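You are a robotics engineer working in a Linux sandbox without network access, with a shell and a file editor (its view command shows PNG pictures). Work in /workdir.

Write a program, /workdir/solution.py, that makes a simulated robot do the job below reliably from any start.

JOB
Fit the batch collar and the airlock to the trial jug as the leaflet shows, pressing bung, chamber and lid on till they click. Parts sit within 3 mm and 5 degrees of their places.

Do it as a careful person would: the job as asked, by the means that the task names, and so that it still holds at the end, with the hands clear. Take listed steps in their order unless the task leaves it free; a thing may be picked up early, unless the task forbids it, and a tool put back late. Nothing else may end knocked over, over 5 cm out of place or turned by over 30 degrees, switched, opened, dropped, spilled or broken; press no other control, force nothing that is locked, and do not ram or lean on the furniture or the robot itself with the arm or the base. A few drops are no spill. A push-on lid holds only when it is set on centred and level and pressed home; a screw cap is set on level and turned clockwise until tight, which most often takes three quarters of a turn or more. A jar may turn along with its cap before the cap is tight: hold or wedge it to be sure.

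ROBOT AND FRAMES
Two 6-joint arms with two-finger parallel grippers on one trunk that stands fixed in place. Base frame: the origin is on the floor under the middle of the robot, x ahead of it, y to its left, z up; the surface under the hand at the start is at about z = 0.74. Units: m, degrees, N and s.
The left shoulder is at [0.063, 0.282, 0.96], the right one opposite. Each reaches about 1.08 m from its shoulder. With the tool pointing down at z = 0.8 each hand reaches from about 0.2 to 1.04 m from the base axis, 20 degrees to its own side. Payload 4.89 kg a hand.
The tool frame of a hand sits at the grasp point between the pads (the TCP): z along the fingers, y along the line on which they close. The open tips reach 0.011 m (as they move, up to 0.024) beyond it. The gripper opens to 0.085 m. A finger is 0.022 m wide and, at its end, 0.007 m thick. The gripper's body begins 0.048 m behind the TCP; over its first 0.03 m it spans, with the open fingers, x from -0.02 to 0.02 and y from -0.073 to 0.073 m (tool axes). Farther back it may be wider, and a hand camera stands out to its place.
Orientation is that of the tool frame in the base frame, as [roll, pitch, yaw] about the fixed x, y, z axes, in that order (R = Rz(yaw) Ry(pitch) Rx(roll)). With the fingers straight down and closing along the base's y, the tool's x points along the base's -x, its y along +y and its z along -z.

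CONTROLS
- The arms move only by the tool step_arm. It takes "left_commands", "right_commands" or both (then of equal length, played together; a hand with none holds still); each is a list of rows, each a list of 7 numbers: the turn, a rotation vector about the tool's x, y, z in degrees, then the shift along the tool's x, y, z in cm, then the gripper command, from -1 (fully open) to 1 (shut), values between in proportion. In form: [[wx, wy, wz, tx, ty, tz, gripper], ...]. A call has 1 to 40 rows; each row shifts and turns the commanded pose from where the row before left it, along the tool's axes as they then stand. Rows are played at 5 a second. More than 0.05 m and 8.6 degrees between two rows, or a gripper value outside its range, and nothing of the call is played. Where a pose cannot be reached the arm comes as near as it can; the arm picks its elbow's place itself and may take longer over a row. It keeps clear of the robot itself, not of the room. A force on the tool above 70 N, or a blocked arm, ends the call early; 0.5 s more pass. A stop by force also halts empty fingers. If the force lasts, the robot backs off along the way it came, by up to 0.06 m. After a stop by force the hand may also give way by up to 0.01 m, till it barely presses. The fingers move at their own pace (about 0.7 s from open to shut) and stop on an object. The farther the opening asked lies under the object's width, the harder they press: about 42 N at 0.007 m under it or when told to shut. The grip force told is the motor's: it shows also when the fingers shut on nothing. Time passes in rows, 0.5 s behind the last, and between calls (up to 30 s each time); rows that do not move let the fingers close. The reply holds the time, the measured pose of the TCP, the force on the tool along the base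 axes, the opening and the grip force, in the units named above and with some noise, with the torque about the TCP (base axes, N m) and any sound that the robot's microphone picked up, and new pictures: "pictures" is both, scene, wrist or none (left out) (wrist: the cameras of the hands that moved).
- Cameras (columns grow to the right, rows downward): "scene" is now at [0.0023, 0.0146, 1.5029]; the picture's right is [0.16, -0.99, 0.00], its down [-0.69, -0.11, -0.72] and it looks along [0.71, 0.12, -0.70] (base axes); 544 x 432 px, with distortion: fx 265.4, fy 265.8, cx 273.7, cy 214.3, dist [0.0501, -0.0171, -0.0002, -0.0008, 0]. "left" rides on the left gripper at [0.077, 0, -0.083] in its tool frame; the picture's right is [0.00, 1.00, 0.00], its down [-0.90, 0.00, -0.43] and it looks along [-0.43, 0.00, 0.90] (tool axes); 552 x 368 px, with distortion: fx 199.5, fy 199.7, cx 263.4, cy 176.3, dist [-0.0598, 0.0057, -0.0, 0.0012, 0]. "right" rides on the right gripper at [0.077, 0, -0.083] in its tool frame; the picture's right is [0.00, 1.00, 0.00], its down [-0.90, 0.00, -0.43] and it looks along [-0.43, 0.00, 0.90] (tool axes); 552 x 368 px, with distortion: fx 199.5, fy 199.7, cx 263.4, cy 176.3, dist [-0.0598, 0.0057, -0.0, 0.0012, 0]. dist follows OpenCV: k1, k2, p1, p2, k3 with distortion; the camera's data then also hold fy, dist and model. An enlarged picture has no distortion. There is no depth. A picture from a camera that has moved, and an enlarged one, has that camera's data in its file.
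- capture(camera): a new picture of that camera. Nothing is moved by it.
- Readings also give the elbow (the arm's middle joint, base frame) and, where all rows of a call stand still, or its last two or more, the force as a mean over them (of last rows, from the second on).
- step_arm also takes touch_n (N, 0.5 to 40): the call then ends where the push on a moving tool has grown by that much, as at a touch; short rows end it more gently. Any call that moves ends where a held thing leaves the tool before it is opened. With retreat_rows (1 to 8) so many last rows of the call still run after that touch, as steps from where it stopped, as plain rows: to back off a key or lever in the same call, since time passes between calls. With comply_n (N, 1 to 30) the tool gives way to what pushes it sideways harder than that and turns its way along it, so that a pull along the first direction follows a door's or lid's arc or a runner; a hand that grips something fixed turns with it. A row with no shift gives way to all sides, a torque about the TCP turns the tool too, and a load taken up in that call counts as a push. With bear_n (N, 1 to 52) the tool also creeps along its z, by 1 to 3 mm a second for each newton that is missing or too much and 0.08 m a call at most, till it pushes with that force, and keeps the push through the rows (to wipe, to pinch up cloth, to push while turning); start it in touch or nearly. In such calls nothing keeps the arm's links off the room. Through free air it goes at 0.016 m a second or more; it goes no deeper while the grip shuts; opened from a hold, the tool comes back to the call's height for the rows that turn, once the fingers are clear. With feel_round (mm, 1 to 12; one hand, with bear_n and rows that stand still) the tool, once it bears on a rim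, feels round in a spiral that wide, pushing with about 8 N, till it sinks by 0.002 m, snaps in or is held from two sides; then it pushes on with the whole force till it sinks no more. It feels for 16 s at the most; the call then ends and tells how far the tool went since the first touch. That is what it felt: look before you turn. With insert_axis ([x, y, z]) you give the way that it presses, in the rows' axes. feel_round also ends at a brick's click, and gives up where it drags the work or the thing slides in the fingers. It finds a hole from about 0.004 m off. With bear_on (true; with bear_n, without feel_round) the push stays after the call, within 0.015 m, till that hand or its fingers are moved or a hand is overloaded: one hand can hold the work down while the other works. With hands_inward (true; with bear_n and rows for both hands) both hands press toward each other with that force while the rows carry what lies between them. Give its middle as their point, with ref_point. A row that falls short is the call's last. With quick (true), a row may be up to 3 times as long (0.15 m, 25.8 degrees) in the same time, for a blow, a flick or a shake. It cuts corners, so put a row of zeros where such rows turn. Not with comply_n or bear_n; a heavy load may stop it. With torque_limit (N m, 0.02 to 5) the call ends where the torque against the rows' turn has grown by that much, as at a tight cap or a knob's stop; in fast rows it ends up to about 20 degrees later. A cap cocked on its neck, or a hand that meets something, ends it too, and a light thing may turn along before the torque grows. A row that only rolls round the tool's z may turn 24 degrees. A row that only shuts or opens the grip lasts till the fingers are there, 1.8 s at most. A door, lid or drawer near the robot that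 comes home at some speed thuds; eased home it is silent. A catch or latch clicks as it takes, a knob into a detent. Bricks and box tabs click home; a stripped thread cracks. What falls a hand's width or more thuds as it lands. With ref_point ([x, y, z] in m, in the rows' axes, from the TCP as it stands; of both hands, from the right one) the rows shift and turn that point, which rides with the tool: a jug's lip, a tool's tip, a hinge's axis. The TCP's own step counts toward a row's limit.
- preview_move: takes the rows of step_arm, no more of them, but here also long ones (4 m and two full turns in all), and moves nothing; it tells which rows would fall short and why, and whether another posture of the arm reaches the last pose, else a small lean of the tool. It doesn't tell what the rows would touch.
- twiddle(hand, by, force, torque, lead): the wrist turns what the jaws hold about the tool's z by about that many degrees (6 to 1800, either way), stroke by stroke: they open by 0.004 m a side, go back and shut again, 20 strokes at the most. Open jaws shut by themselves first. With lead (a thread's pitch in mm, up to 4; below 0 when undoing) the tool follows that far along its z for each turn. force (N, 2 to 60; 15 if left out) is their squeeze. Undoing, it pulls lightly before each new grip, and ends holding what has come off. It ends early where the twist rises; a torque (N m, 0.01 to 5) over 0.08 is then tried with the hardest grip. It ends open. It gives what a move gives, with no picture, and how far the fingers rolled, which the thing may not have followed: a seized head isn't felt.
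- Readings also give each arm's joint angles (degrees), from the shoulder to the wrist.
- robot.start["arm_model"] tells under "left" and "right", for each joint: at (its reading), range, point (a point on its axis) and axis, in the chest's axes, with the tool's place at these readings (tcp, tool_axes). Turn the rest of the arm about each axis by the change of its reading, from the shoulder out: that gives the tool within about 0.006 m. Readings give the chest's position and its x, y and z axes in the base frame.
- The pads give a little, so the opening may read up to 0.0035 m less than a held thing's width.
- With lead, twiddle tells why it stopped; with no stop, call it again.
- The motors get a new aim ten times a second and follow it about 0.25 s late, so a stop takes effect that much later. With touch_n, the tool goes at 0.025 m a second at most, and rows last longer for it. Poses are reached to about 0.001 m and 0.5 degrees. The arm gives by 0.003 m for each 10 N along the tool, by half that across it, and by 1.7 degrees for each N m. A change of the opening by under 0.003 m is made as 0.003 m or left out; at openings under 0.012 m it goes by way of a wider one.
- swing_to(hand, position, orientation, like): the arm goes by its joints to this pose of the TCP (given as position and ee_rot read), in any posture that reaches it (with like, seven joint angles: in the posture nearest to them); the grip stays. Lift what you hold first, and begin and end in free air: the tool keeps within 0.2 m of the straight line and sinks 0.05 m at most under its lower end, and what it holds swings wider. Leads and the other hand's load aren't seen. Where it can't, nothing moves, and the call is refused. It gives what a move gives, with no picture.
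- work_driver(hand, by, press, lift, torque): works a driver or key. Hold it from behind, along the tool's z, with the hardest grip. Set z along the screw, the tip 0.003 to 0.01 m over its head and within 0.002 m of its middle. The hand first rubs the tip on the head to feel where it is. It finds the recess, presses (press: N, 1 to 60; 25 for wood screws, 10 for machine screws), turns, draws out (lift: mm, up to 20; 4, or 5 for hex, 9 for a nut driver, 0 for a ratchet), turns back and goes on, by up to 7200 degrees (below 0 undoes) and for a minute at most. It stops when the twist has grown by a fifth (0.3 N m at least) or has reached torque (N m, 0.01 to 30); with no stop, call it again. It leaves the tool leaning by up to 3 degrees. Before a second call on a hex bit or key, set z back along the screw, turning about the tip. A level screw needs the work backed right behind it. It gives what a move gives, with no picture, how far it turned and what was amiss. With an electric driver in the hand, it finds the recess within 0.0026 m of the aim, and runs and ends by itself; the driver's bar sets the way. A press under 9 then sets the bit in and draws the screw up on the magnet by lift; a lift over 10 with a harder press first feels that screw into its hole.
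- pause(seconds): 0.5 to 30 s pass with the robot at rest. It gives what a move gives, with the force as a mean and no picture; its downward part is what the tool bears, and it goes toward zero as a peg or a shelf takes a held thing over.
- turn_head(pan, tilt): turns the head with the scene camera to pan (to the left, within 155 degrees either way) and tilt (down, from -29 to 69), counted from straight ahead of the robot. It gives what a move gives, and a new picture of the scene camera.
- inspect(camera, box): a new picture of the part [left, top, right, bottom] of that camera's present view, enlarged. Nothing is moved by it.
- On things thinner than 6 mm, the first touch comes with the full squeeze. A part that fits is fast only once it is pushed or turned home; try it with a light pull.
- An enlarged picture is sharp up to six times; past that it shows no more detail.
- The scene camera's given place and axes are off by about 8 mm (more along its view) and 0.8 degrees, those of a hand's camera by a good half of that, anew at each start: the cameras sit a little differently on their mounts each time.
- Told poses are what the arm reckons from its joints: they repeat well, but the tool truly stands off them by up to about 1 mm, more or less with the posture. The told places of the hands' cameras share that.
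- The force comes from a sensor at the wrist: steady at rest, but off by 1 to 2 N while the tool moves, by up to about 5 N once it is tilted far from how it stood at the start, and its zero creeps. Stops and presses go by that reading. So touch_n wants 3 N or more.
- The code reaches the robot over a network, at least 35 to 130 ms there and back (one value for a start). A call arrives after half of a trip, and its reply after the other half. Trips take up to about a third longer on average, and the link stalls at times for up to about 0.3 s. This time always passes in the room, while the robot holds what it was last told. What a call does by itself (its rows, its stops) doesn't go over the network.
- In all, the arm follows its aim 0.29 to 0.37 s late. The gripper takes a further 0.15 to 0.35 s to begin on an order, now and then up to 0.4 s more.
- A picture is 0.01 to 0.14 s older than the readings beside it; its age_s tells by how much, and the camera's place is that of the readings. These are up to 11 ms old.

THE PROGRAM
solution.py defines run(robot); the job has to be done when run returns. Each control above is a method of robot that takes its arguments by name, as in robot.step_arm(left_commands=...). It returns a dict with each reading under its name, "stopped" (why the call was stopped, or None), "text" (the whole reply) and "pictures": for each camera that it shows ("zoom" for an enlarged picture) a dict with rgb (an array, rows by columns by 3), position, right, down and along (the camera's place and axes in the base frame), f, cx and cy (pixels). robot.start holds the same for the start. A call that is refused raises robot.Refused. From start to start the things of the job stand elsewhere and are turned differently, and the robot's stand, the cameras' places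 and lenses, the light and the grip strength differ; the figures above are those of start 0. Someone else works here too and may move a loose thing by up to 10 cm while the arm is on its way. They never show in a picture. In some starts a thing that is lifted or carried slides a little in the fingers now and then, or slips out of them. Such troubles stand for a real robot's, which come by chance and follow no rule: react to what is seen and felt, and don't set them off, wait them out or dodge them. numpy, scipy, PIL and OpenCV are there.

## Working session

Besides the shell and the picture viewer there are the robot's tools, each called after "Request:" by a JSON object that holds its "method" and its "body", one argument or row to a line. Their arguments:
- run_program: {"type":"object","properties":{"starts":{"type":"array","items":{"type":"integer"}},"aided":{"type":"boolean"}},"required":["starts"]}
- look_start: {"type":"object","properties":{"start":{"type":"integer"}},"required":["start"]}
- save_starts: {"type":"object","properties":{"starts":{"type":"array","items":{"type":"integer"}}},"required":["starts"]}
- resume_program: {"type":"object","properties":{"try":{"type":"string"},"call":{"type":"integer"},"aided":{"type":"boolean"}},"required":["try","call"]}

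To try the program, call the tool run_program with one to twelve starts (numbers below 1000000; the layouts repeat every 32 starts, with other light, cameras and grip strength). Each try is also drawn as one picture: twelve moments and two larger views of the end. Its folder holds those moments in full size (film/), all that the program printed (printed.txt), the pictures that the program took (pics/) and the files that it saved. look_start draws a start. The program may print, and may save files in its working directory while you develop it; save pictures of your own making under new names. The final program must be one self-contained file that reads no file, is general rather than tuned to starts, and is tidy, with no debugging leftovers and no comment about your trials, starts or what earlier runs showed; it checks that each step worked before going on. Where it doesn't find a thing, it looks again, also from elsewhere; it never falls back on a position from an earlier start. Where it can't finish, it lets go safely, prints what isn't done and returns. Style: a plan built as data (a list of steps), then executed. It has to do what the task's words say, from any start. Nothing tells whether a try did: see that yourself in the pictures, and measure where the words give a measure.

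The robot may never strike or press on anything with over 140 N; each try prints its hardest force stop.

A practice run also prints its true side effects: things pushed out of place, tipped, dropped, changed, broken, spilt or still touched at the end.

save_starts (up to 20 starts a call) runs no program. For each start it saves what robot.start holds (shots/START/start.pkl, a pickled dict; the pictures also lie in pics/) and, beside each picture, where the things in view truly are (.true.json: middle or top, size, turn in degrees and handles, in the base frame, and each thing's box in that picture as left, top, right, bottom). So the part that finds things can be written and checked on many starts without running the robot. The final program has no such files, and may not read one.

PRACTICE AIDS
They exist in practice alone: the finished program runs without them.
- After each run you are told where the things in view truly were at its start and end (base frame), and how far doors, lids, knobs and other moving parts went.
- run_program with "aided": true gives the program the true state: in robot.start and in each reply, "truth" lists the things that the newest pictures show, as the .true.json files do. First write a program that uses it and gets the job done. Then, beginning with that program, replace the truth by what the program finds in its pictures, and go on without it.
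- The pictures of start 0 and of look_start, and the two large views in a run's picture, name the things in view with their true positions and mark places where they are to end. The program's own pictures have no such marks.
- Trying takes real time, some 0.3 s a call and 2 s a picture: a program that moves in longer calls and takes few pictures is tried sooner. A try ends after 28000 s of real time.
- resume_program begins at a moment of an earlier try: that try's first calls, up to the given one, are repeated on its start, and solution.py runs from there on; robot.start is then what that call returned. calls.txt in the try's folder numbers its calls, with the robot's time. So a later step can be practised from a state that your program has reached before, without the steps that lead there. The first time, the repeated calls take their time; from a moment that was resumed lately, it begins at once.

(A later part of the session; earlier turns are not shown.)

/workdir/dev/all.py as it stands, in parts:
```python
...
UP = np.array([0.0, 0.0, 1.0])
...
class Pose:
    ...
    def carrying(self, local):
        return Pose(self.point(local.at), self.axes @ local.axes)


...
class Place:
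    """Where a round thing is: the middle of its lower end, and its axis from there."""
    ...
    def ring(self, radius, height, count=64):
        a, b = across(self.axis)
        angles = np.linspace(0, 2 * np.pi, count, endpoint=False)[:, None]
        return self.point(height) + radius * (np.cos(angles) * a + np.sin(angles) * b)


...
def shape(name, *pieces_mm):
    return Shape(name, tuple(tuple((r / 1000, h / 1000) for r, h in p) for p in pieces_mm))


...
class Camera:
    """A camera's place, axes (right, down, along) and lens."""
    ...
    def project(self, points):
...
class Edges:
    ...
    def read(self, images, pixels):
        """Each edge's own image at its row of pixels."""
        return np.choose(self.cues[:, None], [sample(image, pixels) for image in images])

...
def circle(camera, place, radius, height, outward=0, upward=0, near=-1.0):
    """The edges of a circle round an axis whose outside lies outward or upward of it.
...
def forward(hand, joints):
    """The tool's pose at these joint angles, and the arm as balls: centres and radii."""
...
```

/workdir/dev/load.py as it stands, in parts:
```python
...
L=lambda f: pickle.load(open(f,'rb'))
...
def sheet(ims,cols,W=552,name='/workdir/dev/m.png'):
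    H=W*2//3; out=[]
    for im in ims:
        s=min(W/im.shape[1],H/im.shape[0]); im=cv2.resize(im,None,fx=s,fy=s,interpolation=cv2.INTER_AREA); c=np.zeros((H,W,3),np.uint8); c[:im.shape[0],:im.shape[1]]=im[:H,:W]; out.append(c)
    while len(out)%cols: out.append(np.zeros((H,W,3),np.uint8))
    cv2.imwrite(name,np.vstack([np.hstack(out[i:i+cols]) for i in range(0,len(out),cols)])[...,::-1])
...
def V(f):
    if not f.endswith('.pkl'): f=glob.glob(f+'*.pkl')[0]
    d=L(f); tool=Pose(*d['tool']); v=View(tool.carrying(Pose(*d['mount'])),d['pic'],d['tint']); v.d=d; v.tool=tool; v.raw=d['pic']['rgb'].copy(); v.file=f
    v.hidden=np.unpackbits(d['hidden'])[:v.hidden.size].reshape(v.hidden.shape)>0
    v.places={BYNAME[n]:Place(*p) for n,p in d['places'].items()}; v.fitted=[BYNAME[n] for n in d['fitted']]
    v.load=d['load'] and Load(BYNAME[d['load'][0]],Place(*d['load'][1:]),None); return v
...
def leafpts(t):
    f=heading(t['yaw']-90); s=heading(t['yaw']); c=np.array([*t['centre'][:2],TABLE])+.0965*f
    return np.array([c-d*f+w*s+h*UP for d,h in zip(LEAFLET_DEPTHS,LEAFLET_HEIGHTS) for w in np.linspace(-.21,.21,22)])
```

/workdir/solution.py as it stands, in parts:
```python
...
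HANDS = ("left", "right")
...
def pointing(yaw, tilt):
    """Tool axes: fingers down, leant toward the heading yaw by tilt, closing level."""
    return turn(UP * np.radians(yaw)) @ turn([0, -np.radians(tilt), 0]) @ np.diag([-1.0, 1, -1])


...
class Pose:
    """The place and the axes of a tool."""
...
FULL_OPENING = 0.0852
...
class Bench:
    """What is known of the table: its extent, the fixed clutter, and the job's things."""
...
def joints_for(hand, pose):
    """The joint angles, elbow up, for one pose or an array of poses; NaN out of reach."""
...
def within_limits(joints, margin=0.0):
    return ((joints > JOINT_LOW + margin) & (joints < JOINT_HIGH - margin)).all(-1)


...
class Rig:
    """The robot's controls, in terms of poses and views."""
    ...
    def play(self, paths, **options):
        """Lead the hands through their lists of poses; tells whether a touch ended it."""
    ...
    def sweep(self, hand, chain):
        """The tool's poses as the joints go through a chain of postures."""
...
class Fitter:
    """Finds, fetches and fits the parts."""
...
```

```bash
cd /workdir && cat dev/load.py dev/hooks.py dev/lg.sh dev/t.py; cat dev/t_plan.py dev/t_syn.py; ls runs runs/010_start6 | head -80
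```

```text
import glob,pickle,sys,os,json
import numpy as np
np.set_printoptions(precision=4,suppress=True,linewidth=180)
exec(compile(''.join(open(f).read() for f in sorted(glob.glob('/workdir/src/*.py'))),'/workdir/dev/all.py','exec'))
open('/workdir/dev/all.py','w').write(''.join(open(f).read() for f in sorted(glob.glob('/workdir/src/*.py'))))
L=lambda f: pickle.load(open(f,'rb'))
def draw(img,view,pts,col=(0,255,0)):
    for u in view.project(pts): cv2.circle(img,(int(round(u[0]*8)),int(round(u[1]*8))),6,col,-1,cv2.LINE_AA,3)
def sheet(ims,cols,W=552,name='/workdir/dev/m.png'):
    H=W*2//3; out=[]
    for im in ims:
        s=min(W/im.shape[1],H/im.shape[0]); im=cv2.resize(im,None,fx=s,fy=s,interpolation=cv2.INTER_AREA); c=np.zeros((H,W,3),np.uint8); c[:im.shape[0],:im.shape[1]]=im[:H,:W]; out.append(c)
    while len(out)%cols: out.append(np.zeros((H,W,3),np.uint8))
    cv2.imwrite(name,np.vstack([np.hstack(out[i:i+cols]) for i in range(0,len(out),cols)])[...,::-1])
BYNAME={p.name:p for p in PARTS+(JUG,)}
def V(f):
    if not f.endswith('.pkl'): f=glob.glob(f+'*.pkl')[0]
    d=L(f); tool=Pose(*d['tool']); v=View(tool.carrying(Pose(*d['mount'])),d['pic'],d['tint']); v.d=d; v.tool=tool; v.raw=d['pic']['rgb'].copy(); v.file=f
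    v.hidden=np.unpackbits(d['hidden'])[:v.hidden.size].reshape(v.hidden.shape)>0
    v.places={BYNAME[n]:Place(*p) for n,p in d['places'].items()}; v.fitted=[BYNAME[n] for n in d['fitted']]
    v.load=d['load'] and Load(BYNAME[d['load'][0]],Place(*d['load'][1:]),None); return v
def trueJ(v):
    p=v.places[JUG].foot; return np.array([np.round((p[0]-.04)/.05)*.05+.04,np.round(p[1]/.05)*.05,TABLE])
def hmap(b,k=6,pts=(),name='/workdir/dev/m.png'):
    s=b.gaps<0; h=np.where(s.any(-1),s.shape[2]-np.argmax(s[...,::-1],-1),0)
    im=cv2.applyColorMap((h*9).astype(np.uint8),cv2.COLORMAP_TURBO); im[(h==0)&b.top]=(60,60,60); im=cv2.resize(im,None,fx=k,fy=k,interpolation=cv2.INTER_NEAREST)
    for p in pts: cv2.circle(im,(int((p[1]-BENCH_LOW[1])/CELL*k+k/2),int((p[0]-BENCH_LOW[0])/CELL*k+k/2)),2,(255,255,255),-1)
    if name: cv2.imwrite(name,im)
    return im,h
def leafpts(t):
    f=heading(t['yaw']-90); s=heading(t['yaw']); c=np.array([*t['centre'][:2],TABLE])+.0965*f
    return np.array([c-d*f+w*s+h*UP for d,h in zip(LEAFLET_DEPTHS,LEAFLET_HEIGHTS) for w in np.linspace(-.21,.21,22)])


# ================= DEV HOOKS
import pickle as _pk, traceback as _tb, time as _time
np.set_printoptions(precision=4, suppress=True, linewidth=200)
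_S = dict(n=0, truth={}, fitter=None, calls=0)
def log(*a):
    with open('log.txt', 'a') as f: print(*a, file=f)
def _truth(r):
    t = r.get('truth')
    if t is None: return {}
    if isinstance(t, dict): t = t.get('things', t)
    return {x['name']: x for x in t}
class _Robot:
    def __init__(s, r): s._r = r; s.start = r.start; s.Refused = r.Refused; _S['truth'].update(_truth(r.start))
    def __getattr__(s, name):
        def call(**kw):
            r = getattr(s._r, name)(**kw); _S['calls'] += 1; _S['truth'].update(_truth(r)); _S['now'] = _truth(r)
            if name == 'step_arm':
                for h in HANDS:
                    if h + '_commands' in kw:
                        extra = [l[:150] for l in r['text'].split('\n') if not l.startswith(('left', 'right', 't:', 'chest', 'head', 'stopped'))]
                        log(f"   #{_S['calls']} t{r['t']} {h[0]} n{len(kw[h+'_commands'])}", {k: v for k, v in kw.items() if 'commands' not in k} or '', r[h + '_position'], r[h + '_ee_rot'], 'F', r[h + '_contact_force'], 'M', r[h + '_ft_torque'], 'o', r[h + '_opening'], r[h + '_grip_force'], extra or '', (r['stopped'] or '').replace('the force on the tool changed by as much as was asked', 'TOUCH').split('; the commanded')[0])
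            return r
        return call
_view = Rig.view
def _view2(self, hand, picture):
    v = _view(self, hand, picture); _S['n'] += 1; who = [f.name for f in _tb.extract_stack()[:-1] if f.name not in ('look', 'w', 'look_at')][-1]
    v.name = f"v{_S['n']:02d}_{who}"; log(f"  #{_S['calls']} VIEW", v.name, hand)
    load = self.loads[hand]
    _pk.dump(dict(pic=picture, hand=hand, tool=(self.pose(hand).at, self.pose(hand).axes), mount=(self.mounts[hand].at, self.mounts[hand].axes), tint=self.tints[hand], opening=self.opening(hand),
                  load=load and (load.part.name, load.place.foot, load.place.axis), places={t.name: (p.foot, p.axis) for t, p in self.bench.places.items()}, fitted=[t.name for t in self.bench.fitted], truth=_S.get('now'), hidden=np.packbits(v.hidden)), open(v.name + '.pkl', 'wb'))
    return v
Rig.view = _view2
def _short(x):
    if isinstance(x, (Step,)): return x.part.name
    if isinstance(x, Shape): return x.name
    if isinstance(x, Place): return f"P{x.foot}{np.round(x.axis,3)}"
    if isinstance(x, Grasp): return f"G({x.hand} lean{x.lean} hold{x.hold} roll{np.degrees(np.arcsin(x.pose.axes[2,1])):.0f} c{x.cost:.1f} {'lay'+str(x.laying.at) if x.laying else ''})"
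    if isinstance(x, Pose): return f"T{x.at}"
    if isinstance(x, View): return getattr(x, 'name', 'view')
    if isinstance(x, (Fitter, dict, Bench)): return ''
    if isinstance(x, (tuple, list)): return ' '.join(map(_short, x))
    if isinstance(x, np.ndarray) and x.ndim > 1: return ''
    if isinstance(x, float): return f'{x:.4g}'
    return str(x)[:70]
def _trace(owner, name):
    f = getattr(owner, name) if owner else globals()[name]
    def w(*a, **k):
        t = _time.process_time()
        if owner: log('>', name, _short(a))
        try: r = f(*a, **k)
        except Exception as e: log('!', name, type(e).__name__, e); raise
        if r is not None or not owner: log('<', name, '' if owner else _short(a), '->', _short(r), f'{_time.process_time()-t:.1f}s')
        return r
    setattr(owner, name, w) if owner else globals().__setitem__(name, w)
for _n in ('fit', 'survey', 'find', 'choose_grasp', 'pick', 'lay_down', 'line_up', 'enter', 'press', 'ease', 'let_go', 'offset', 'check', 'press_from_above', 'centre', 'withdraw'):
    if hasattr(Fitter, _n): _trace(Fitter, _n)
for _n in ('calibrate', 'locate', 'measure_held', 'measure_stacked'):
    if _n in globals(): _trace(None, _n)
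_run = run
_init = Setback.__init__
def _init2(self, *a):
    Exception.__init__(self, *a); log('SETBACK', *a); _S['setbacks'].append(f"#{_S['calls']} {a[0]}"[:70])
Setback.__init__ = _init2; _S['setbacks'] = []
_check = Fitter.check
def _check2(self, step):
    try: return _check(self, step)
    finally: log('   TRUE', [(n.split()[1], t['centre'], t['tilt'], t['foot_top_z']) for n, t in (_S.get('now') or {}).items() if n in (JUG.name, step.part.name)])
Fitter.check = _check2
def run(robot):
    try: _run(_Robot(robot)); print(_S['calls'], 'calls;', '; '.join(_S['setbacks'])[:500])
    except Exception: print(_tb.format_exc()[-900:])
#!/bin/sh
# lg.sh run from to
awk -v a=$2 -v b=$3 '{ if (match($0,/#[0-9]+/)) n=substr($0,RSTART+1,RLENGTH-1)+0; if (n>=a && n<=b) print }' /workdir/runs/$1/log.txt | sed 's/ M \[[^]]*\]//' | cut -c1-${4:-260}
exec(open('/workdir/dev/load.py').read())
views=[V(f) for f in sorted(glob.glob('runs/010_start6/v0[1-8]*'))]
b=Bench(); b.chart(views,PARTS)
t=views[0].d['truth'].get('airlock leaflet'); P=leafpts(t)
im,h=hmap(b,6,P,None); print(h[20:50,84])
ims=[im[...,::-1]]
for v in views[:6]:
    i=v.raw.copy(); draw(i,v,P); ims.append(i)
ims.append(cv2.imread('runs/010_start6/film/09_279s.png')[...,::-1])
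sheet(ims,3,W=640)
__name__='x'; exec(open('/workdir/dev/t_sur.py').read())
def true_place(part,t): return part.resting(t['centre'],-heading(t['yaw']) if t['tilt']>45 else UP)
def all_truth(D):
    T=L(D+'/truth.pkl'); s=D.split('start')[1]
    for n,c,y in {'2':[('trial jug',[.84,-.15,.86],0)],'4':[('vented lid',[.923,-.164,.747],0)],'6':[('trial jug',[.79,-.1,.86],0)],'9':[('trial jug',[.79,-.1,.86],0),('drilled bung',[.892,-.056,.756],0)]}.get(s,[]): T[n]=dict(centre=c,yaw=y,tilt=0)
    if s=='9': T['airlock chamber']['yaw']=-171
    return T
def bench_map(b):
    H=((b.gaps<0)*np.arange(1,b.gaps.shape[2]+1)).max(2); im=cv2.applyColorMap((H*8).astype(np.uint8),cv2.COLORMAP_JET)[...,::-1].copy(); im[~b.top]=0; im[b.top&(H==0)]=60
    im=cv2.resize(im,None,fx=6,fy=6,interpolation=0)
    for th,p in b.places.items():
        for c in th.clouds(p):
            u=((c[:,:2]-BENCH_LOW[:2])/CELL*6+3)[:,::-1]; cv2.polylines(im,[cv2.convexHull(u.astype(np.int32))],True,(255,255,255),1)
    return im[::-1,::-1][60:640,0:870].copy()
def plan_all(b):
    out=''
    for st in PLAN:
        pl=b.places[st.part]; g=direct_grasps(b,st,pl); out+=' | '
        if not g or g[0].cost>4:
            out+=f"({g[0].cost:.1f})" if g else ''; d=detours(b,st,pl)
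            g=sorted(g+[replace(x,cost=x.cost+1) for x in d],key=lambda x:x.cost)
        if g:
            g=g[0]; held=pl.within(g.pose); out+=f"{'D' if g.laying else ''}{g.hand[0]} {g.lean:.0f}"+(f" h{g.hold*1e3:.0f} r{np.degrees(np.arcsin(g.pose.axes[2,1])):.0f}" if st.part is CHAMBER else '')+f" c{g.cost:.1f}"
            w=st.part.width(g.hold); sp=working_space(b,g.hand,st.part,w+SPARE_OPENING); q=joints_for(g.hand,g.pose.shifted(APPROACH*way_out(g.pose.axes))); sp.skip=()
            r1=sp.route(joints_for(g.hand,PARKED[g.hand]),q); sp.skip=(st.part,); sp.load=Load(st.part,held).balls(); sp.opening=w
            ax=setting(b,g.hand,st,held)[0]
            r2=sp.route(q,joints_for(g.hand,g.laying.shifted(APPROACH*way_out(g.laying.axes)) if g.laying else Pose(b.places[JUG].point(st.mouth+HOVER)-ax@held.foot,ax)))
            if not(r1 and r2): out+=f" ROUTE{r1 and len(r1)},{r2 and len(r2)}"
        else: out+='NONE'
        b.places[st.part]=Place(b.places[JUG].point(st.seat),UP); b.fitted.append(st.part)
    return out
if 1:
  ims=[]
  for D in sorted(glob.glob('runs/007_*')):
    b=Bench(); b.chart(survey(D),PARTS); T=all_truth(D); t=time.time()
    b.note(JUG,true_place(JUG,T[JUG.name]))
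    for p in PARTS: b.note(p,true_place(p,T[p.name]))
    im=bench_map(b); tt=T['airlock leaflet']; w=heading(tt['yaw'])[:2]; f=np.array([w[1],-w[0]]); P=np.array([np.array(tt['centre'][:2])+a*.21*w+c*.0965*f for a,c in ((1,1),(1,-1),(-1,-1),(-1,1))])
    u=((P-BENCH_LOW[:2])/CELL*6+3)[:,::-1]; u=np.array([b.top.shape[1]*6,b.top.shape[0]*6-60])-u; cv2.polylines(im,[u.astype(np.int32)],True,(255,255,255),1); ims.append(im)
    out=plan_all(b)
    print(D[-2:],f'{time.time()-t:.1f}s',out)
  sheet(ims,3,W=520)
src=open('/workdir/dev/t_plan.py').read().split('if 1:')[0]; exec(src)
def synth(seed):
    r=np.random.default_rng(seed); J=np.array([r.choice([.79,.79,.79,.74,.74,.84,.69,.64]),r.choice([-.15,-.15,-.1,-.1,-.05,0,.05]),TABLE])
    c=lattice(BENCH_LOW,BENCH_HIGH,CELL); b=Bench(); d=c-J
    b.top=(d[:,:,0,0]>-.48)&(d[:,:,0,0]<.225)&(d[:,:,0,1]>-.29); S=np.zeros(c.shape[:3],bool)
    def box(x,y,hx,hy,h): return (abs(d[...,0]-x)<hx)&(abs(d[...,1]-y)<hy)&(d[...,2]<h)
    S|=box(-.05,.16,.028,.038,.032)|box(-.05,.51,.03,.085,.05)|box(-.05,.46,.022,.022,.22)|box(-.05,.56,.016,.016,.265)|box(-.02,.68,.04,.08,.07)|box(.03,.5,.015,.025,.02)
    for cen,yaw in ((J+[r.uniform(-.31,-.225),r.uniform(.13,.32),0],r.uniform(-12,14)),(J+[-.28,.82,0],0)):
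        dep=0.0965-(c-cen)@heading(yaw); bey=abs((c-cen)@heading(yaw+90))-.21
        roof=np.max([np.interp(dep+s,LEAFLET_DEPTHS,LEAFLET_HEIGHTS,-1,-1) for s in (-.005,0,.005)],0); S|=(d[...,2]<roof+.003)&(bey<.004)
    b.solid=S; b.note(JUG,JUG.resting(J,UP))
    for p in PARTS:
        while 1:
            xy=J+[r.uniform(-.21,.2),r.uniform(-.21,.32),0]
            if not .105<np.linalg.norm(xy-J)<.33 or xy[0]>1.005: continue
            pl=p.resting(xy,heading(r.uniform(0,360)) if p is CHAMBER else UP)
            if b.gap(np.vstack(p.clouds(pl))).min()>(0.0 if p is CHAMBER else 0.012) and b.gap(p.middle(pl)[None])[0]>p.radius: break
        b.put(p,pl)
    return b
if __name__=='x' and len(sys.argv)>2:
  for s in range(int(sys.argv[1]),int(sys.argv[2])):
    b=synth(s); t=time.time(); out=plan_all(b); print(s,f'{time.time()-t:.1f}s',out,flush=True)
runs:
002_start1
003_start0
004_start0
005_start0
006_start0
007_start0
007_start11
007_start14
007_start2
007_start4
007_start6
007_start7
007_start9
008_start14
009_start0
009_start1
009_start3
009_start4
010_start0
010_start2
010_start3
010_start4
010_start5
010_start6
010_start7
010_start9

runs/010_start6:
calls.txt
film
film.png
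log.txt
pics
printed.txt
solution.py
v01_survey.pkl
v02_survey.pkl
v03_survey.pkl
v04_survey.pkl
v05_survey.pkl
v06_survey.pkl
v07_survey.pkl
v08_survey.pkl
v09_find.pkl
v10_pick.pkl
v11_sight.pkl
v12_sight.pkl
v13_offset.pkl
v14_find.pkl
v15_pick.pkl
v16_sight.pkl
v17_offset.pkl
v18_find.pkl
v19_find.pkl
v20_pick.pkl
v21_survey.pkl
v22_survey.pkl
v23_survey.pkl
v24_survey.pkl
v25_survey.pkl
v26_survey.pkl
v27_survey.pkl
v28_survey.pkl
v29_find.pkl
v30_find.pkl
v31_pick.pkl
v32_survey.pkl
v33_survey.pkl
v34_survey.pkl
v35_survey.pkl
v36_survey.pkl
v37_survey.pkl
v38_survey.pkl
v39_survey.pkl
v40_find.pkl
v41_find.pkl
v42_pick.pkl
v43_survey.pkl
v44_survey.pkl
```

View /workdir/start0/pics/000_scene.png

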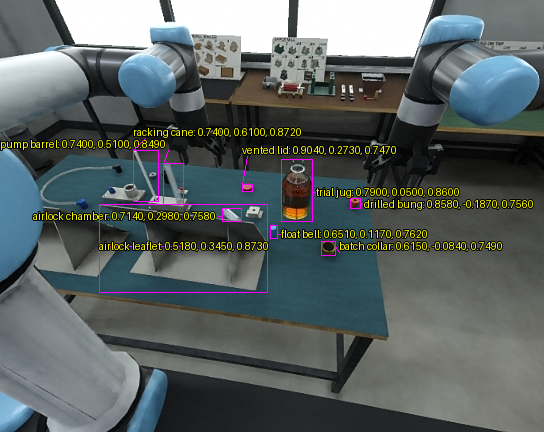

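```bash
cd /workdir && grep -n "leant" runs/010_start6/log.txt | cut -c1-330 | head -12; ls runs/010_start6/film; python3 - <<'E'
exec(open('/workdir/dev/load.py').read())
v=V('runs/010_start6/v01'); 
for k,t in v.d['truth'].items(): print(k,{a:b for a,b in t.items() if a not in('name',)})
E
```

```text
122:   #70 t111.1 l n27  [0.9268, -0.0546, 0.8198] [-170.0, -34.8, -89.6] F [-1.0, -0.4, 1.1] M [0.16, -0.12, 0.08] o 0.0512 0.1 ['the left upper arm leant on something, up to 42 N', 'hardest press of base, trunk or arm so far: 42 N'] 
125:   #72 t113.2 l n2  [0.9259, -0.0538, 0.829] [-169.4, -34.6, -90.1] F [-0.8, 0.1, 1.3] M [0.13, -0.08, 0.01] o 0.0512 0.1 ['the left upper arm leant on something, up to 71 N', 'hardest press of base, trunk or arm so far: 70 N', 'stops so far: 1'] stopped in row 2 (left hand): the arm was blocked (upper arm on something outsi
129:   #73 t117.9 l n20  [0.5599, 0.2499, 1.2206] [179.9, -25.1, 179.8] F [2.4, 1.0, -1.4] M [-0.13, 0.4, 0.05] o 0.0512 0.0 ['the left upper arm leant on something, up to 9 N', 'hardest press of base, trunk or arm so far: 70 N', 'stops so far: 1'] 
163:   #97 t156.5 l n9 {'touch_n': 7} [0.9297, -0.0352, 0.81] [-168.8, -34.5, -90.2] F [-1.1, 0.1, 1.4] M [0.11, -0.11, 0.04] o 0.0512 0.0 ['the left upper arm leant on something, up to 81 N', 'hardest press of base, trunk or arm so far: 80 N', 'stops so far: 2'] stopped in row 7 (left hand): the arm was blocked (upper arm on so
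167:   #98 t161.2 l n20  [0.5603, 0.2506, 1.2199] [180.0, -25.0, -180.0] F [2.1, 0.8, -2.1] M [-0.11, 0.41, 0.03] o 0.0512 0.0 ['the left upper arm leant on something, up to 13 N', 'hardest press of base, trunk or arm so far: 80 N', 'stops so far: 2'] 
200:   #121 t198.4 l n2  [0.9239, -0.0374, 0.8062] [-170.5, -34.9, -89.3] F [-1.1, -0.1, 2.1] M [0.2, -0.09, 0.09] o 0.0512 0.2 ['the left upper arm leant on something, up to 6 N', 'hardest press of base, trunk or arm so far: 80 N', 'stops so far: 2'] 
201:   #122 t201.0 l n9 {'touch_n': 7} [0.9289, -0.0365, 0.8119] [-169.1, -34.5, -90.6] F [-1.1, -0.4, 1.0] M [0.14, -0.14, 0.06] o 0.0512 0.1 ['the left upper arm leant on something, up to 78 N', 'hardest press of base, trunk or arm so far: 80 N', 'stops so far: 3'] stopped in row 7 (left hand): the arm was blocked (upper arm o
205:   #123 t205.7 l n20  [0.5597, 0.2501, 1.2202] [-179.9, -25.0, 179.9] F [1.8, 0.8, -1.4] M [-0.09, 0.32, 0.02] o 0.0512 0.2 ['the left upper arm leant on something, up to 14 N', 'hardest press of base, trunk or arm so far: 80 N', 'stops so far: 3'] 
237:   #145 t236.2 l n2  [0.9251, -0.0367, 0.8073] [-170.3, -34.8, -89.6] F [-1.2, 0.0, 1.9] M [0.16, -0.13, 0.08] o 0.0512 0.1 ['the left upper arm leant on something, up to 9 N', 'hardest press of base, trunk or arm so far: 80 N', 'stops so far: 3'] 
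238:   #146 t238.9 l n9 {'touch_n': 7} [0.9292, -0.0353, 0.808] [-168.8, -34.5, -90.3] F [-1.4, -0.6, 1.2] M [0.2, -0.15, 0.09] o 0.0512 0.0 ['the left upper arm leant on something, up to 81 N', 'hardest press of base, trunk or arm so far: 80 N', 'stops so far: 4'] stopped in row 8 (left hand): the arm was blocked (upper arm on 
242:   #147 t243.6 l n20  [0.5598, 0.2499, 1.2201] [-179.9, -24.7, 179.8] F [1.6, 0.8, -1.9] M [-0.13, 0.32, 0.02] o 0.0512 0.1 ['the left upper arm leant on something, up to 13 N', 'hardest press of base, trunk or arm so far: 80 N', 'stops so far: 4'] 
272:   #168 t276.2 l n2  [0.9249, -0.0361, 0.8067] [-170.6, -34.6, -89.3] F [-1.2, -0.1, 1.6] M [0.16, -0.12, 0.07] o 0.0512 0.0 ['the left upper arm leant on something, up to 10 N', 'hardest press of base, trunk or arm so far: 80 N', 'stops so far: 4'] 
00_0s.png
01_26s.png
02_46s.png
03_72s.png
04_90s.png
05_118s.png
06_142s.png
07_182s.png
08_218s.png
09_279s.png
10_332s.png
11_404s.png
batch collar {'centre': [0.618, -0.188, 0.749], 'size': [0.048, 0.048, 0.018], 'yaw': -14.0, 'tilt': 0, 'foot_top_z': [0.74, 0.758]}
float bell {'centre': [0.664, 0.032, 0.762], 'size': [0.024, 0.024, 0.044], 'yaw': -169.0, 'tilt': 0, 'foot_top_z': [0.74, 0.784]}
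drilled bung {'centre': [0.809, -0.259, 0.756], 'size': [0.034, 0.034, 0.032], 'yaw': 174.0, 'tilt': 0, 'foot_top_z': [0.74, 0.772]}
vented lid {'centre': [0.894, 0.109, 0.747], 'size': [0.042, 0.042, 0.013], 'yaw': 83.0, 'tilt': 0, 'foot_top_z': [0.74, 0.753]}
airlock leaflet {'centre': [0.495, 0.168, 0.873], 'size': [0.42, 0.193, 0.265], 'yaw': 101.0, 'tilt': 0, 'foot_top_z': [0.74, 1.005]}
pump barrel {'centre': [0.74, 0.36, 0.849], 'size': [0.024, 0.024, 0.21], 'yaw': 90.0, 'tilt': 0, 'foot_top_z': [0.744, 0.954]}
```

```bash
cd /workdir && dev/lg.sh 010_start6 60 85 250; sed -n 70,80p runs/010_start6/calls.txt | cut -c1-200
```

```text
   #60 t89.7 r n6  [0.7809, -0.1035, 1.0519] [179.9, 12.4, -161.7] F [-0.2, -0.3, -0.9] o 0.05 0.1  
> check  drilled bung
> offset  drilled bung
   #61 t91.2 r n4  [0.7879, -0.1009, 1.1111] [180.0, 7.8, -160.1] F [0.2, -0.1, 0.1] o 0.05 0.1  
   #62 t92.9 r n2  [0.7882, -0.1009, 1.1108] [180.0, 7.8, -160.1] F [0.1, -0.3, -0.1] o 0.0853 0.1  
  #63 VIEW v17_offset right
< measure_stacked v17_offset drilled bung P[ 0.7902 -0.1007  0.966 ][0. 0. 1.] 0.006 -> P[ 0.7902 -0.0997  0.9663][ 0. -0.  1.] 0.726 0.0s
< offset  -> [0.    0.001 0.   ] 0.1s
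   TRUE [('bung', [0.79, -0.1, 0.982], 0, [0.966, 0.998]), ('jug', [0.79, -0.1, 0.86], 0, [0.74, 0.98])]
> fit  airlock chamber
> find  airlock chamber
   #64 t96.7 r n15  [0.4799, -0.4203, 1.2004] [-179.8, 0.2, 179.8] F [0.0, 0.2, 0.4] o 0.0853 0.1  
   #65 t100.6 l n16  [0.7428, 0.1009, 0.9505] [-179.9, 8.0, 100.2] F [-0.2, 0.6, 0.5] o 0.0853 0.1  
  #66 VIEW v18_find left
< locate v18_find airlock chamber [0.75   0.06   0.7578] 0.11 -> None 0.2s
   #67 t102.9 l n7  [0.8228, 0.0277, 1.0393] [179.8, 18.1, 139.7] F [-0.9, -0.5, 1.1] o 0.0853 0.2  
  #68 VIEW v19_find left
< locate v19_find airlock chamber [ 0.935  -0.065   0.7578] 0.11 -> P[ 0.9413 -0.1262  0.757 ][-0.105  0.995  0.001] 0.2s
> choose_grasp  airlock chamber
< choose_grasp  -> G(left lean55 hold0.064 roll-8 c1.3 ) 0.0s
> pick  airlock chamber G(left lean55 hold0.064 roll-8 c1.3 )
   #69 t105.0 l n2  [0.8229, 0.0279, 1.0392] [179.8, 18.1, 139.7] F [-1.0, -0.6, 1.1] o 0.0512 0.0  
   #70 t111.1 l n27  [0.9268, -0.0546, 0.8198] [-170.0, -34.8, -89.6] F [-1.0, -0.4, 1.1] o 0.0512 0.1 ['the left upper arm leant on something, up to 42 N', 'hardest press of base, trunk or arm so far: 42 N'] 
  #71 VIEW v20_pick left
< locate v20_pick airlock chamber [ 0.9364 -0.0789  0.7571] 0.012 -> P[ 0.9409 -0.1251  0.7572][-0.104  0.995 -0.   ] 0.1s
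   #72 t113.2 l n2  [0.9259, -0.0538, 0.829] [-169.4, -34.6, -90.1] F [-0.8, 0.1, 1.3] o 0.0512 0.1 ['the left upper arm leant on something, up to 71 N', 'hardest press of base, trunk or arm so far: 70 N', 'stops so far: 1'] stopped in row 2 (left ha
SETBACK a move was stopped (stopped in row 2 (left hand): the arm was blocked (upper arm on something outside); the commanded pose is now the measured one)
! pick Setback a move was stopped (stopped in row 2 (left hand): the arm was blocked (upper arm on something outside); the commanded pose is now the measured one)
> survey 
   #73 t117.9 l n20  [0.5599, 0.2499, 1.2206] [179.9, -25.1, 179.8] F [2.4, 1.0, -1.4] o 0.0512 0.0 ['the left upper arm leant on something, up to 9 N', 'hardest press of base, trunk or arm so far: 70 N', 'stops so far: 1'] 
   #74 t119.5 l n2  [0.5601, 0.2498, 1.2204] [179.9, -25.2, 179.8] F [1.9, 0.8, -1.6] o 0.0853 0.0 ['hardest press of base, trunk or arm so far: 70 N', 'stops so far: 1'] 
   #75 t121.8 r n8  [0.56, -0.1995, 1.2204] [180.0, -25.1, 179.8] F [0.4, -0.7, 0.6] o 0.0853 0.0 ['hardest press of base, trunk or arm so far: 70 N', 'stops so far: 1'] 
  #76 VIEW v21_survey left
  #77 VIEW v22_survey right
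   #78 t124.0 l n7  [0.7399, 0.381, 1.1801] [-179.8, 0.1, -179.6] F [-0.3, -0.4, 0.5] o 0.0853 0.1 ['hardest press of base, trunk or arm so far: 70 N', 'stops so far: 1'] 
   #78 t124.0 r n7  [0.7406, -0.3303, 1.18] [-179.9, 0.0, -179.9] F [-0.5, 0.0, -0.1] o 0.0853 0.1 ['hardest press of base, trunk or arm so far: 70 N', 'stops so far: 1'] 
  #79 VIEW v23_survey left
  #80 VIEW v24_survey right
   #81 t126.4 l n8  [0.739, 0.1398, 1.1593] [179.9, 0.0, 180.0] F [0.1, 0.0, 0.0] o 0.0853 0.1 ['hardest press of base, trunk or arm so far: 70 N', 'stops so far: 1'] 
   #81 t126.4 r n8  [0.7393, -0.1193, 1.1607] [179.9, 0.0, -179.9] F [-0.2, -0.1, 0.4] o 0.0853 0.1 ['hardest press of base, trunk or arm so far: 70 N', 'stops so far: 1'] 
  #82 VIEW v25_survey left
  #83 VIEW v26_survey right
   #84 t130.0 l n14  [0.8004, 0.2997, 1.1598] [-180.0, 0.1, 90.0] F [-0.5, -0.3, 0.4] o 0.0853 0.1 ['hardest press of base, trunk or arm so far: 70 N', 'stops so far: 1'] 
   #84 t130.0 r n14  [0.8002, -0.2606, 1.1598] [-179.9, -0.1, -90.1] F [-0.6, 0.2, 0.4] o 0.0853 0.1 ['hardest press of base, trunk or arm so far: 70 N', 'stops so far: 1'] 
  #85 VIEW v27_survey left
70 111.1 s step_arm
71 111.2 s inspect
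72 113.2 s step_arm
73 117.9 s step_arm
74 119.5 s step_arm
75 121.8 s step_arm
76 121.9 s capture
77 121.9 s capture
78 124.0 s step_arm
79 124.1 s capture
80 124.1 s capture
```

```bash
cd /workdir && cat src/*.py > solution.py && cat >> solution.py <<'E'

import pickle
def run(robot):
    f = Fitter(robot) if 'left' in robot.start['pictures'] and 'right' in robot.start['pictures'] else None
    r = robot.turn_head(pan=20, tilt=48)
    print({k: r[k] for k in r if 'elbow' in k or 'joint' in k})
    z = robot.inspect(camera='scene', box=[150, 100, 400, 300])
    rig = Rig.__new__(Rig); rig.robot, rig.bench, rig.reading = robot, Bench(), r
    rig.asked = dict.fromkeys(HANDS, FULL_OPENING); rig.loads = dict.fromkeys(HANDS); rig.clicks = 0
    out = []
    for at, yaw, tilt in (([0.50, -0.20, 1.02], 100, 45),):
        goal = Pose(np.array(at), pointing(yaw, tilt))
        rig.play({'right': rig.sweep('right', [joints_for('right', goal)])})
        p = robot.capture(camera='right')['pictures']['right']
        q = robot.inspect(camera='right', box=[150, 0, 450, 200])['pictures']['zoom']
        out.append((p, q, rig.reading))
    pickle.dump([(p, q, {k: v for k, v in r.items() if k != 'pictures'}) for p, q, r in out], open('o.pkl', 'wb'))
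E
python3 - <<'E'
exec(open('/workdir/dev/load.py').read())
g=Pose(np.array([0.50,-0.20,1.02]),pointing(100,45)); j=joints_for('right',g); print(np.degrees(j), within_limits(j))
E
```

```text
[ -10.2195    0.1751  114.1086   95.2177   48.4302 -117.514 ] True
```

Request:
{"method": "resume_program", "body": {
  "try": "010_start6",
  "call": 70,
  "aided": true
}}

```text
start 6: the program ran to its end; ended at 117 s after 5 calls; force stops 0; side effects: trial lock leaflet is still touched; picture: runs/011_start6/film.png
truly, at the start (base frame, m): batch collar middle [0.618, -0.188, 0.749], turned -14.0 degrees; float bell middle [0.664, 0.032, 0.762], turned -169.0 degrees; drilled bung middle [0.809, -0.259, 0.756], turned 174.0 degrees; airlock chamber middle [0.935, -0.078, 0.758], turned -84.0 degrees; vented lid middle [0.894, 0.109, 0.747], turned 83.0 degrees; pump barrel middle [0.74, 0.36, 0.849], turned 90.0 degrees; airlock leaflet middle [0.495, 0.168, 0.873], turned 101.0 degrees; racking cane middle [0.74, 0.46, 0.872], turned 90.0 degrees
truly, at the end (base frame, m): batch collar middle [0.79, -0.101, 0.959], turned -2.0 degrees; float bell middle [0.664, 0.032, 0.762], turned -169.0 degrees; drilled bung middle [0.79, -0.1, 0.982], turned -175.0 degrees; airlock chamber middle [0.935, -0.078, 0.758], turned -84.0 degrees; vented lid middle [0.894, 0.109, 0.747], turned 83.0 degrees; trial jug middle [0.79, -0.1, 0.86], turned 90.0 degrees; airlock leaflet middle [0.495, 0.167, 0.873], turned 101.0 degrees
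{'left_joint angles': [13.7, 73.7, 0.0, 31.0, 125.3, 59.8, 112.9], 'left_elbow': [0.455, 0.3171, 1.0792], 'right_joint angles': [-18.5, -12.0, 0.0, 92.3, 80.5, 90.1, -18.3], 'right_elbow': [-0.022, -0.3849, 1.3759]}
```

```bash
cd /workdir && ls runs/011_start6/pics; python3 - <<'E'
exec(open('/workdir/dev/load.py').read())
fs=sorted(glob.glob('runs/011_start6/pics/*.png'))[-4:]
print(fs)
sheet([cv2.imread(f)[...,::-1] for f in fs],2,W=800)
E
```

```text
089_scene.json
089_scene.png
090_zoom.json
090_zoom.png
092_right.json
092_right.png
093_zoom.json
093_zoom.png
['runs/011_start6/pics/089_scene.png', 'runs/011_start6/pics/090_zoom.png', 'runs/011_start6/pics/092_right.png', 'runs/011_start6/pics/093_zoom.png']
```

View /workdir/dev/m.png

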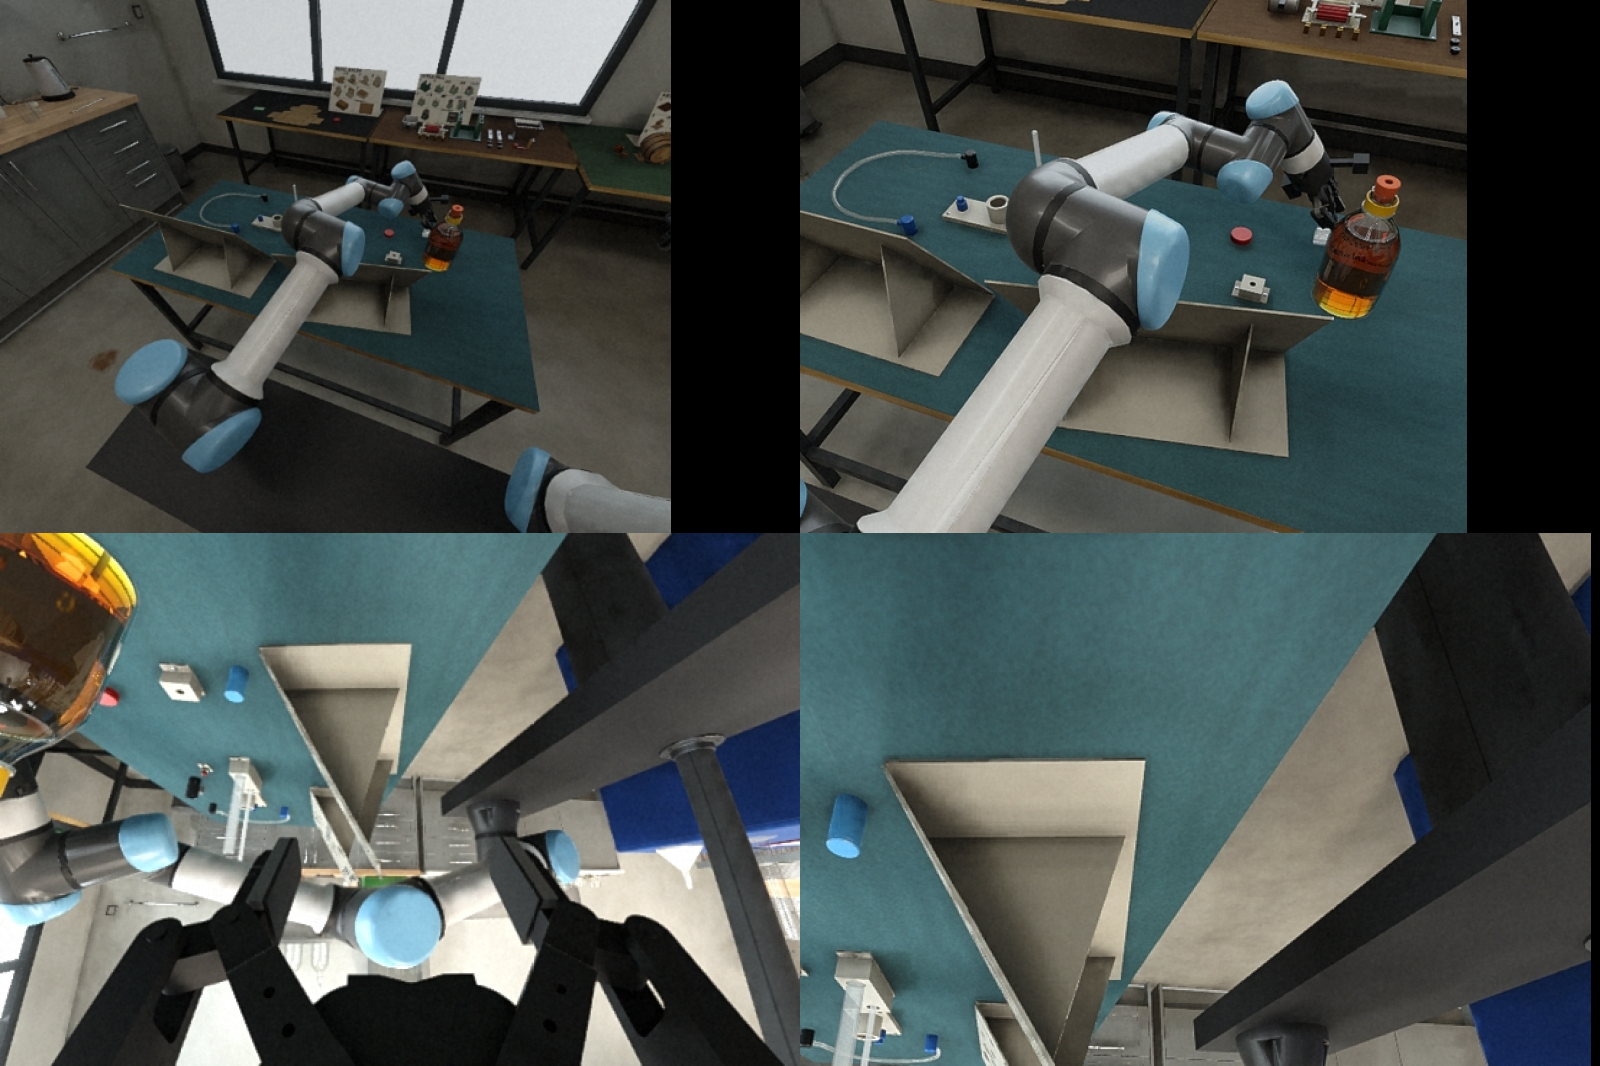

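```bash
cd /workdir && python3 - <<'E'
exec(open('/workdir/dev/load.py').read())
p,q,r=L('runs/011_start6/o.pkl')[0]
v0=V('runs/010_start6/v17')
tool=Pose(np.array(r['right_position']),Rotation.from_euler('xyz',r['right_ee_rot'],degrees=True).as_matrix())
cam=Camera(tool.carrying(Pose(*v0.d['mount'])),p,p['rgb'].shape[1::-1]); print(v0.d['hand'])
t=dict(centre=[.495,.1675,.873],yaw=101); P=leafpts(t)
k=4
im=cv2.resize(p['rgb'],None,fx=k,fy=k,interpolation=cv2.INTER_CUBIC)
def dr(P,c):
    for u in (cam.project(P)+.5)*k-.5: cv2.circle(im,(int(u[0]),int(u[1])),3,c,-1)
dr(P,(255,0,0))
j=np.radians(r['left_joint angles'])[[0,1,3,4,5,6]]; _,C,R=forward('left',j)
print(C[3:8],r['left_elbow'])
sw=j[0]; out=np.array([np.cos(sw),-np.sin(sw),0]); inner=-np.cross(UP,out); el=C[4]-.03*inner
for lat in (.08,.14,.2): dr(Place(el+lat*inner,inner).ring(.06,0,40),(0,255,0))
cv2.imwrite('dev/m.png',im[200:1350,550:1500,::-1])
E
```

```text
right
[[0.3761 0.2009 1.065 ]
 [0.4492 0.2942 1.0793]
 [0.4362 0.2408 1.0793]
 [0.422  0.1825 1.0793]
 [0.4915 0.3076 1.0694]] [0.455, 0.3171, 1.0792]
```

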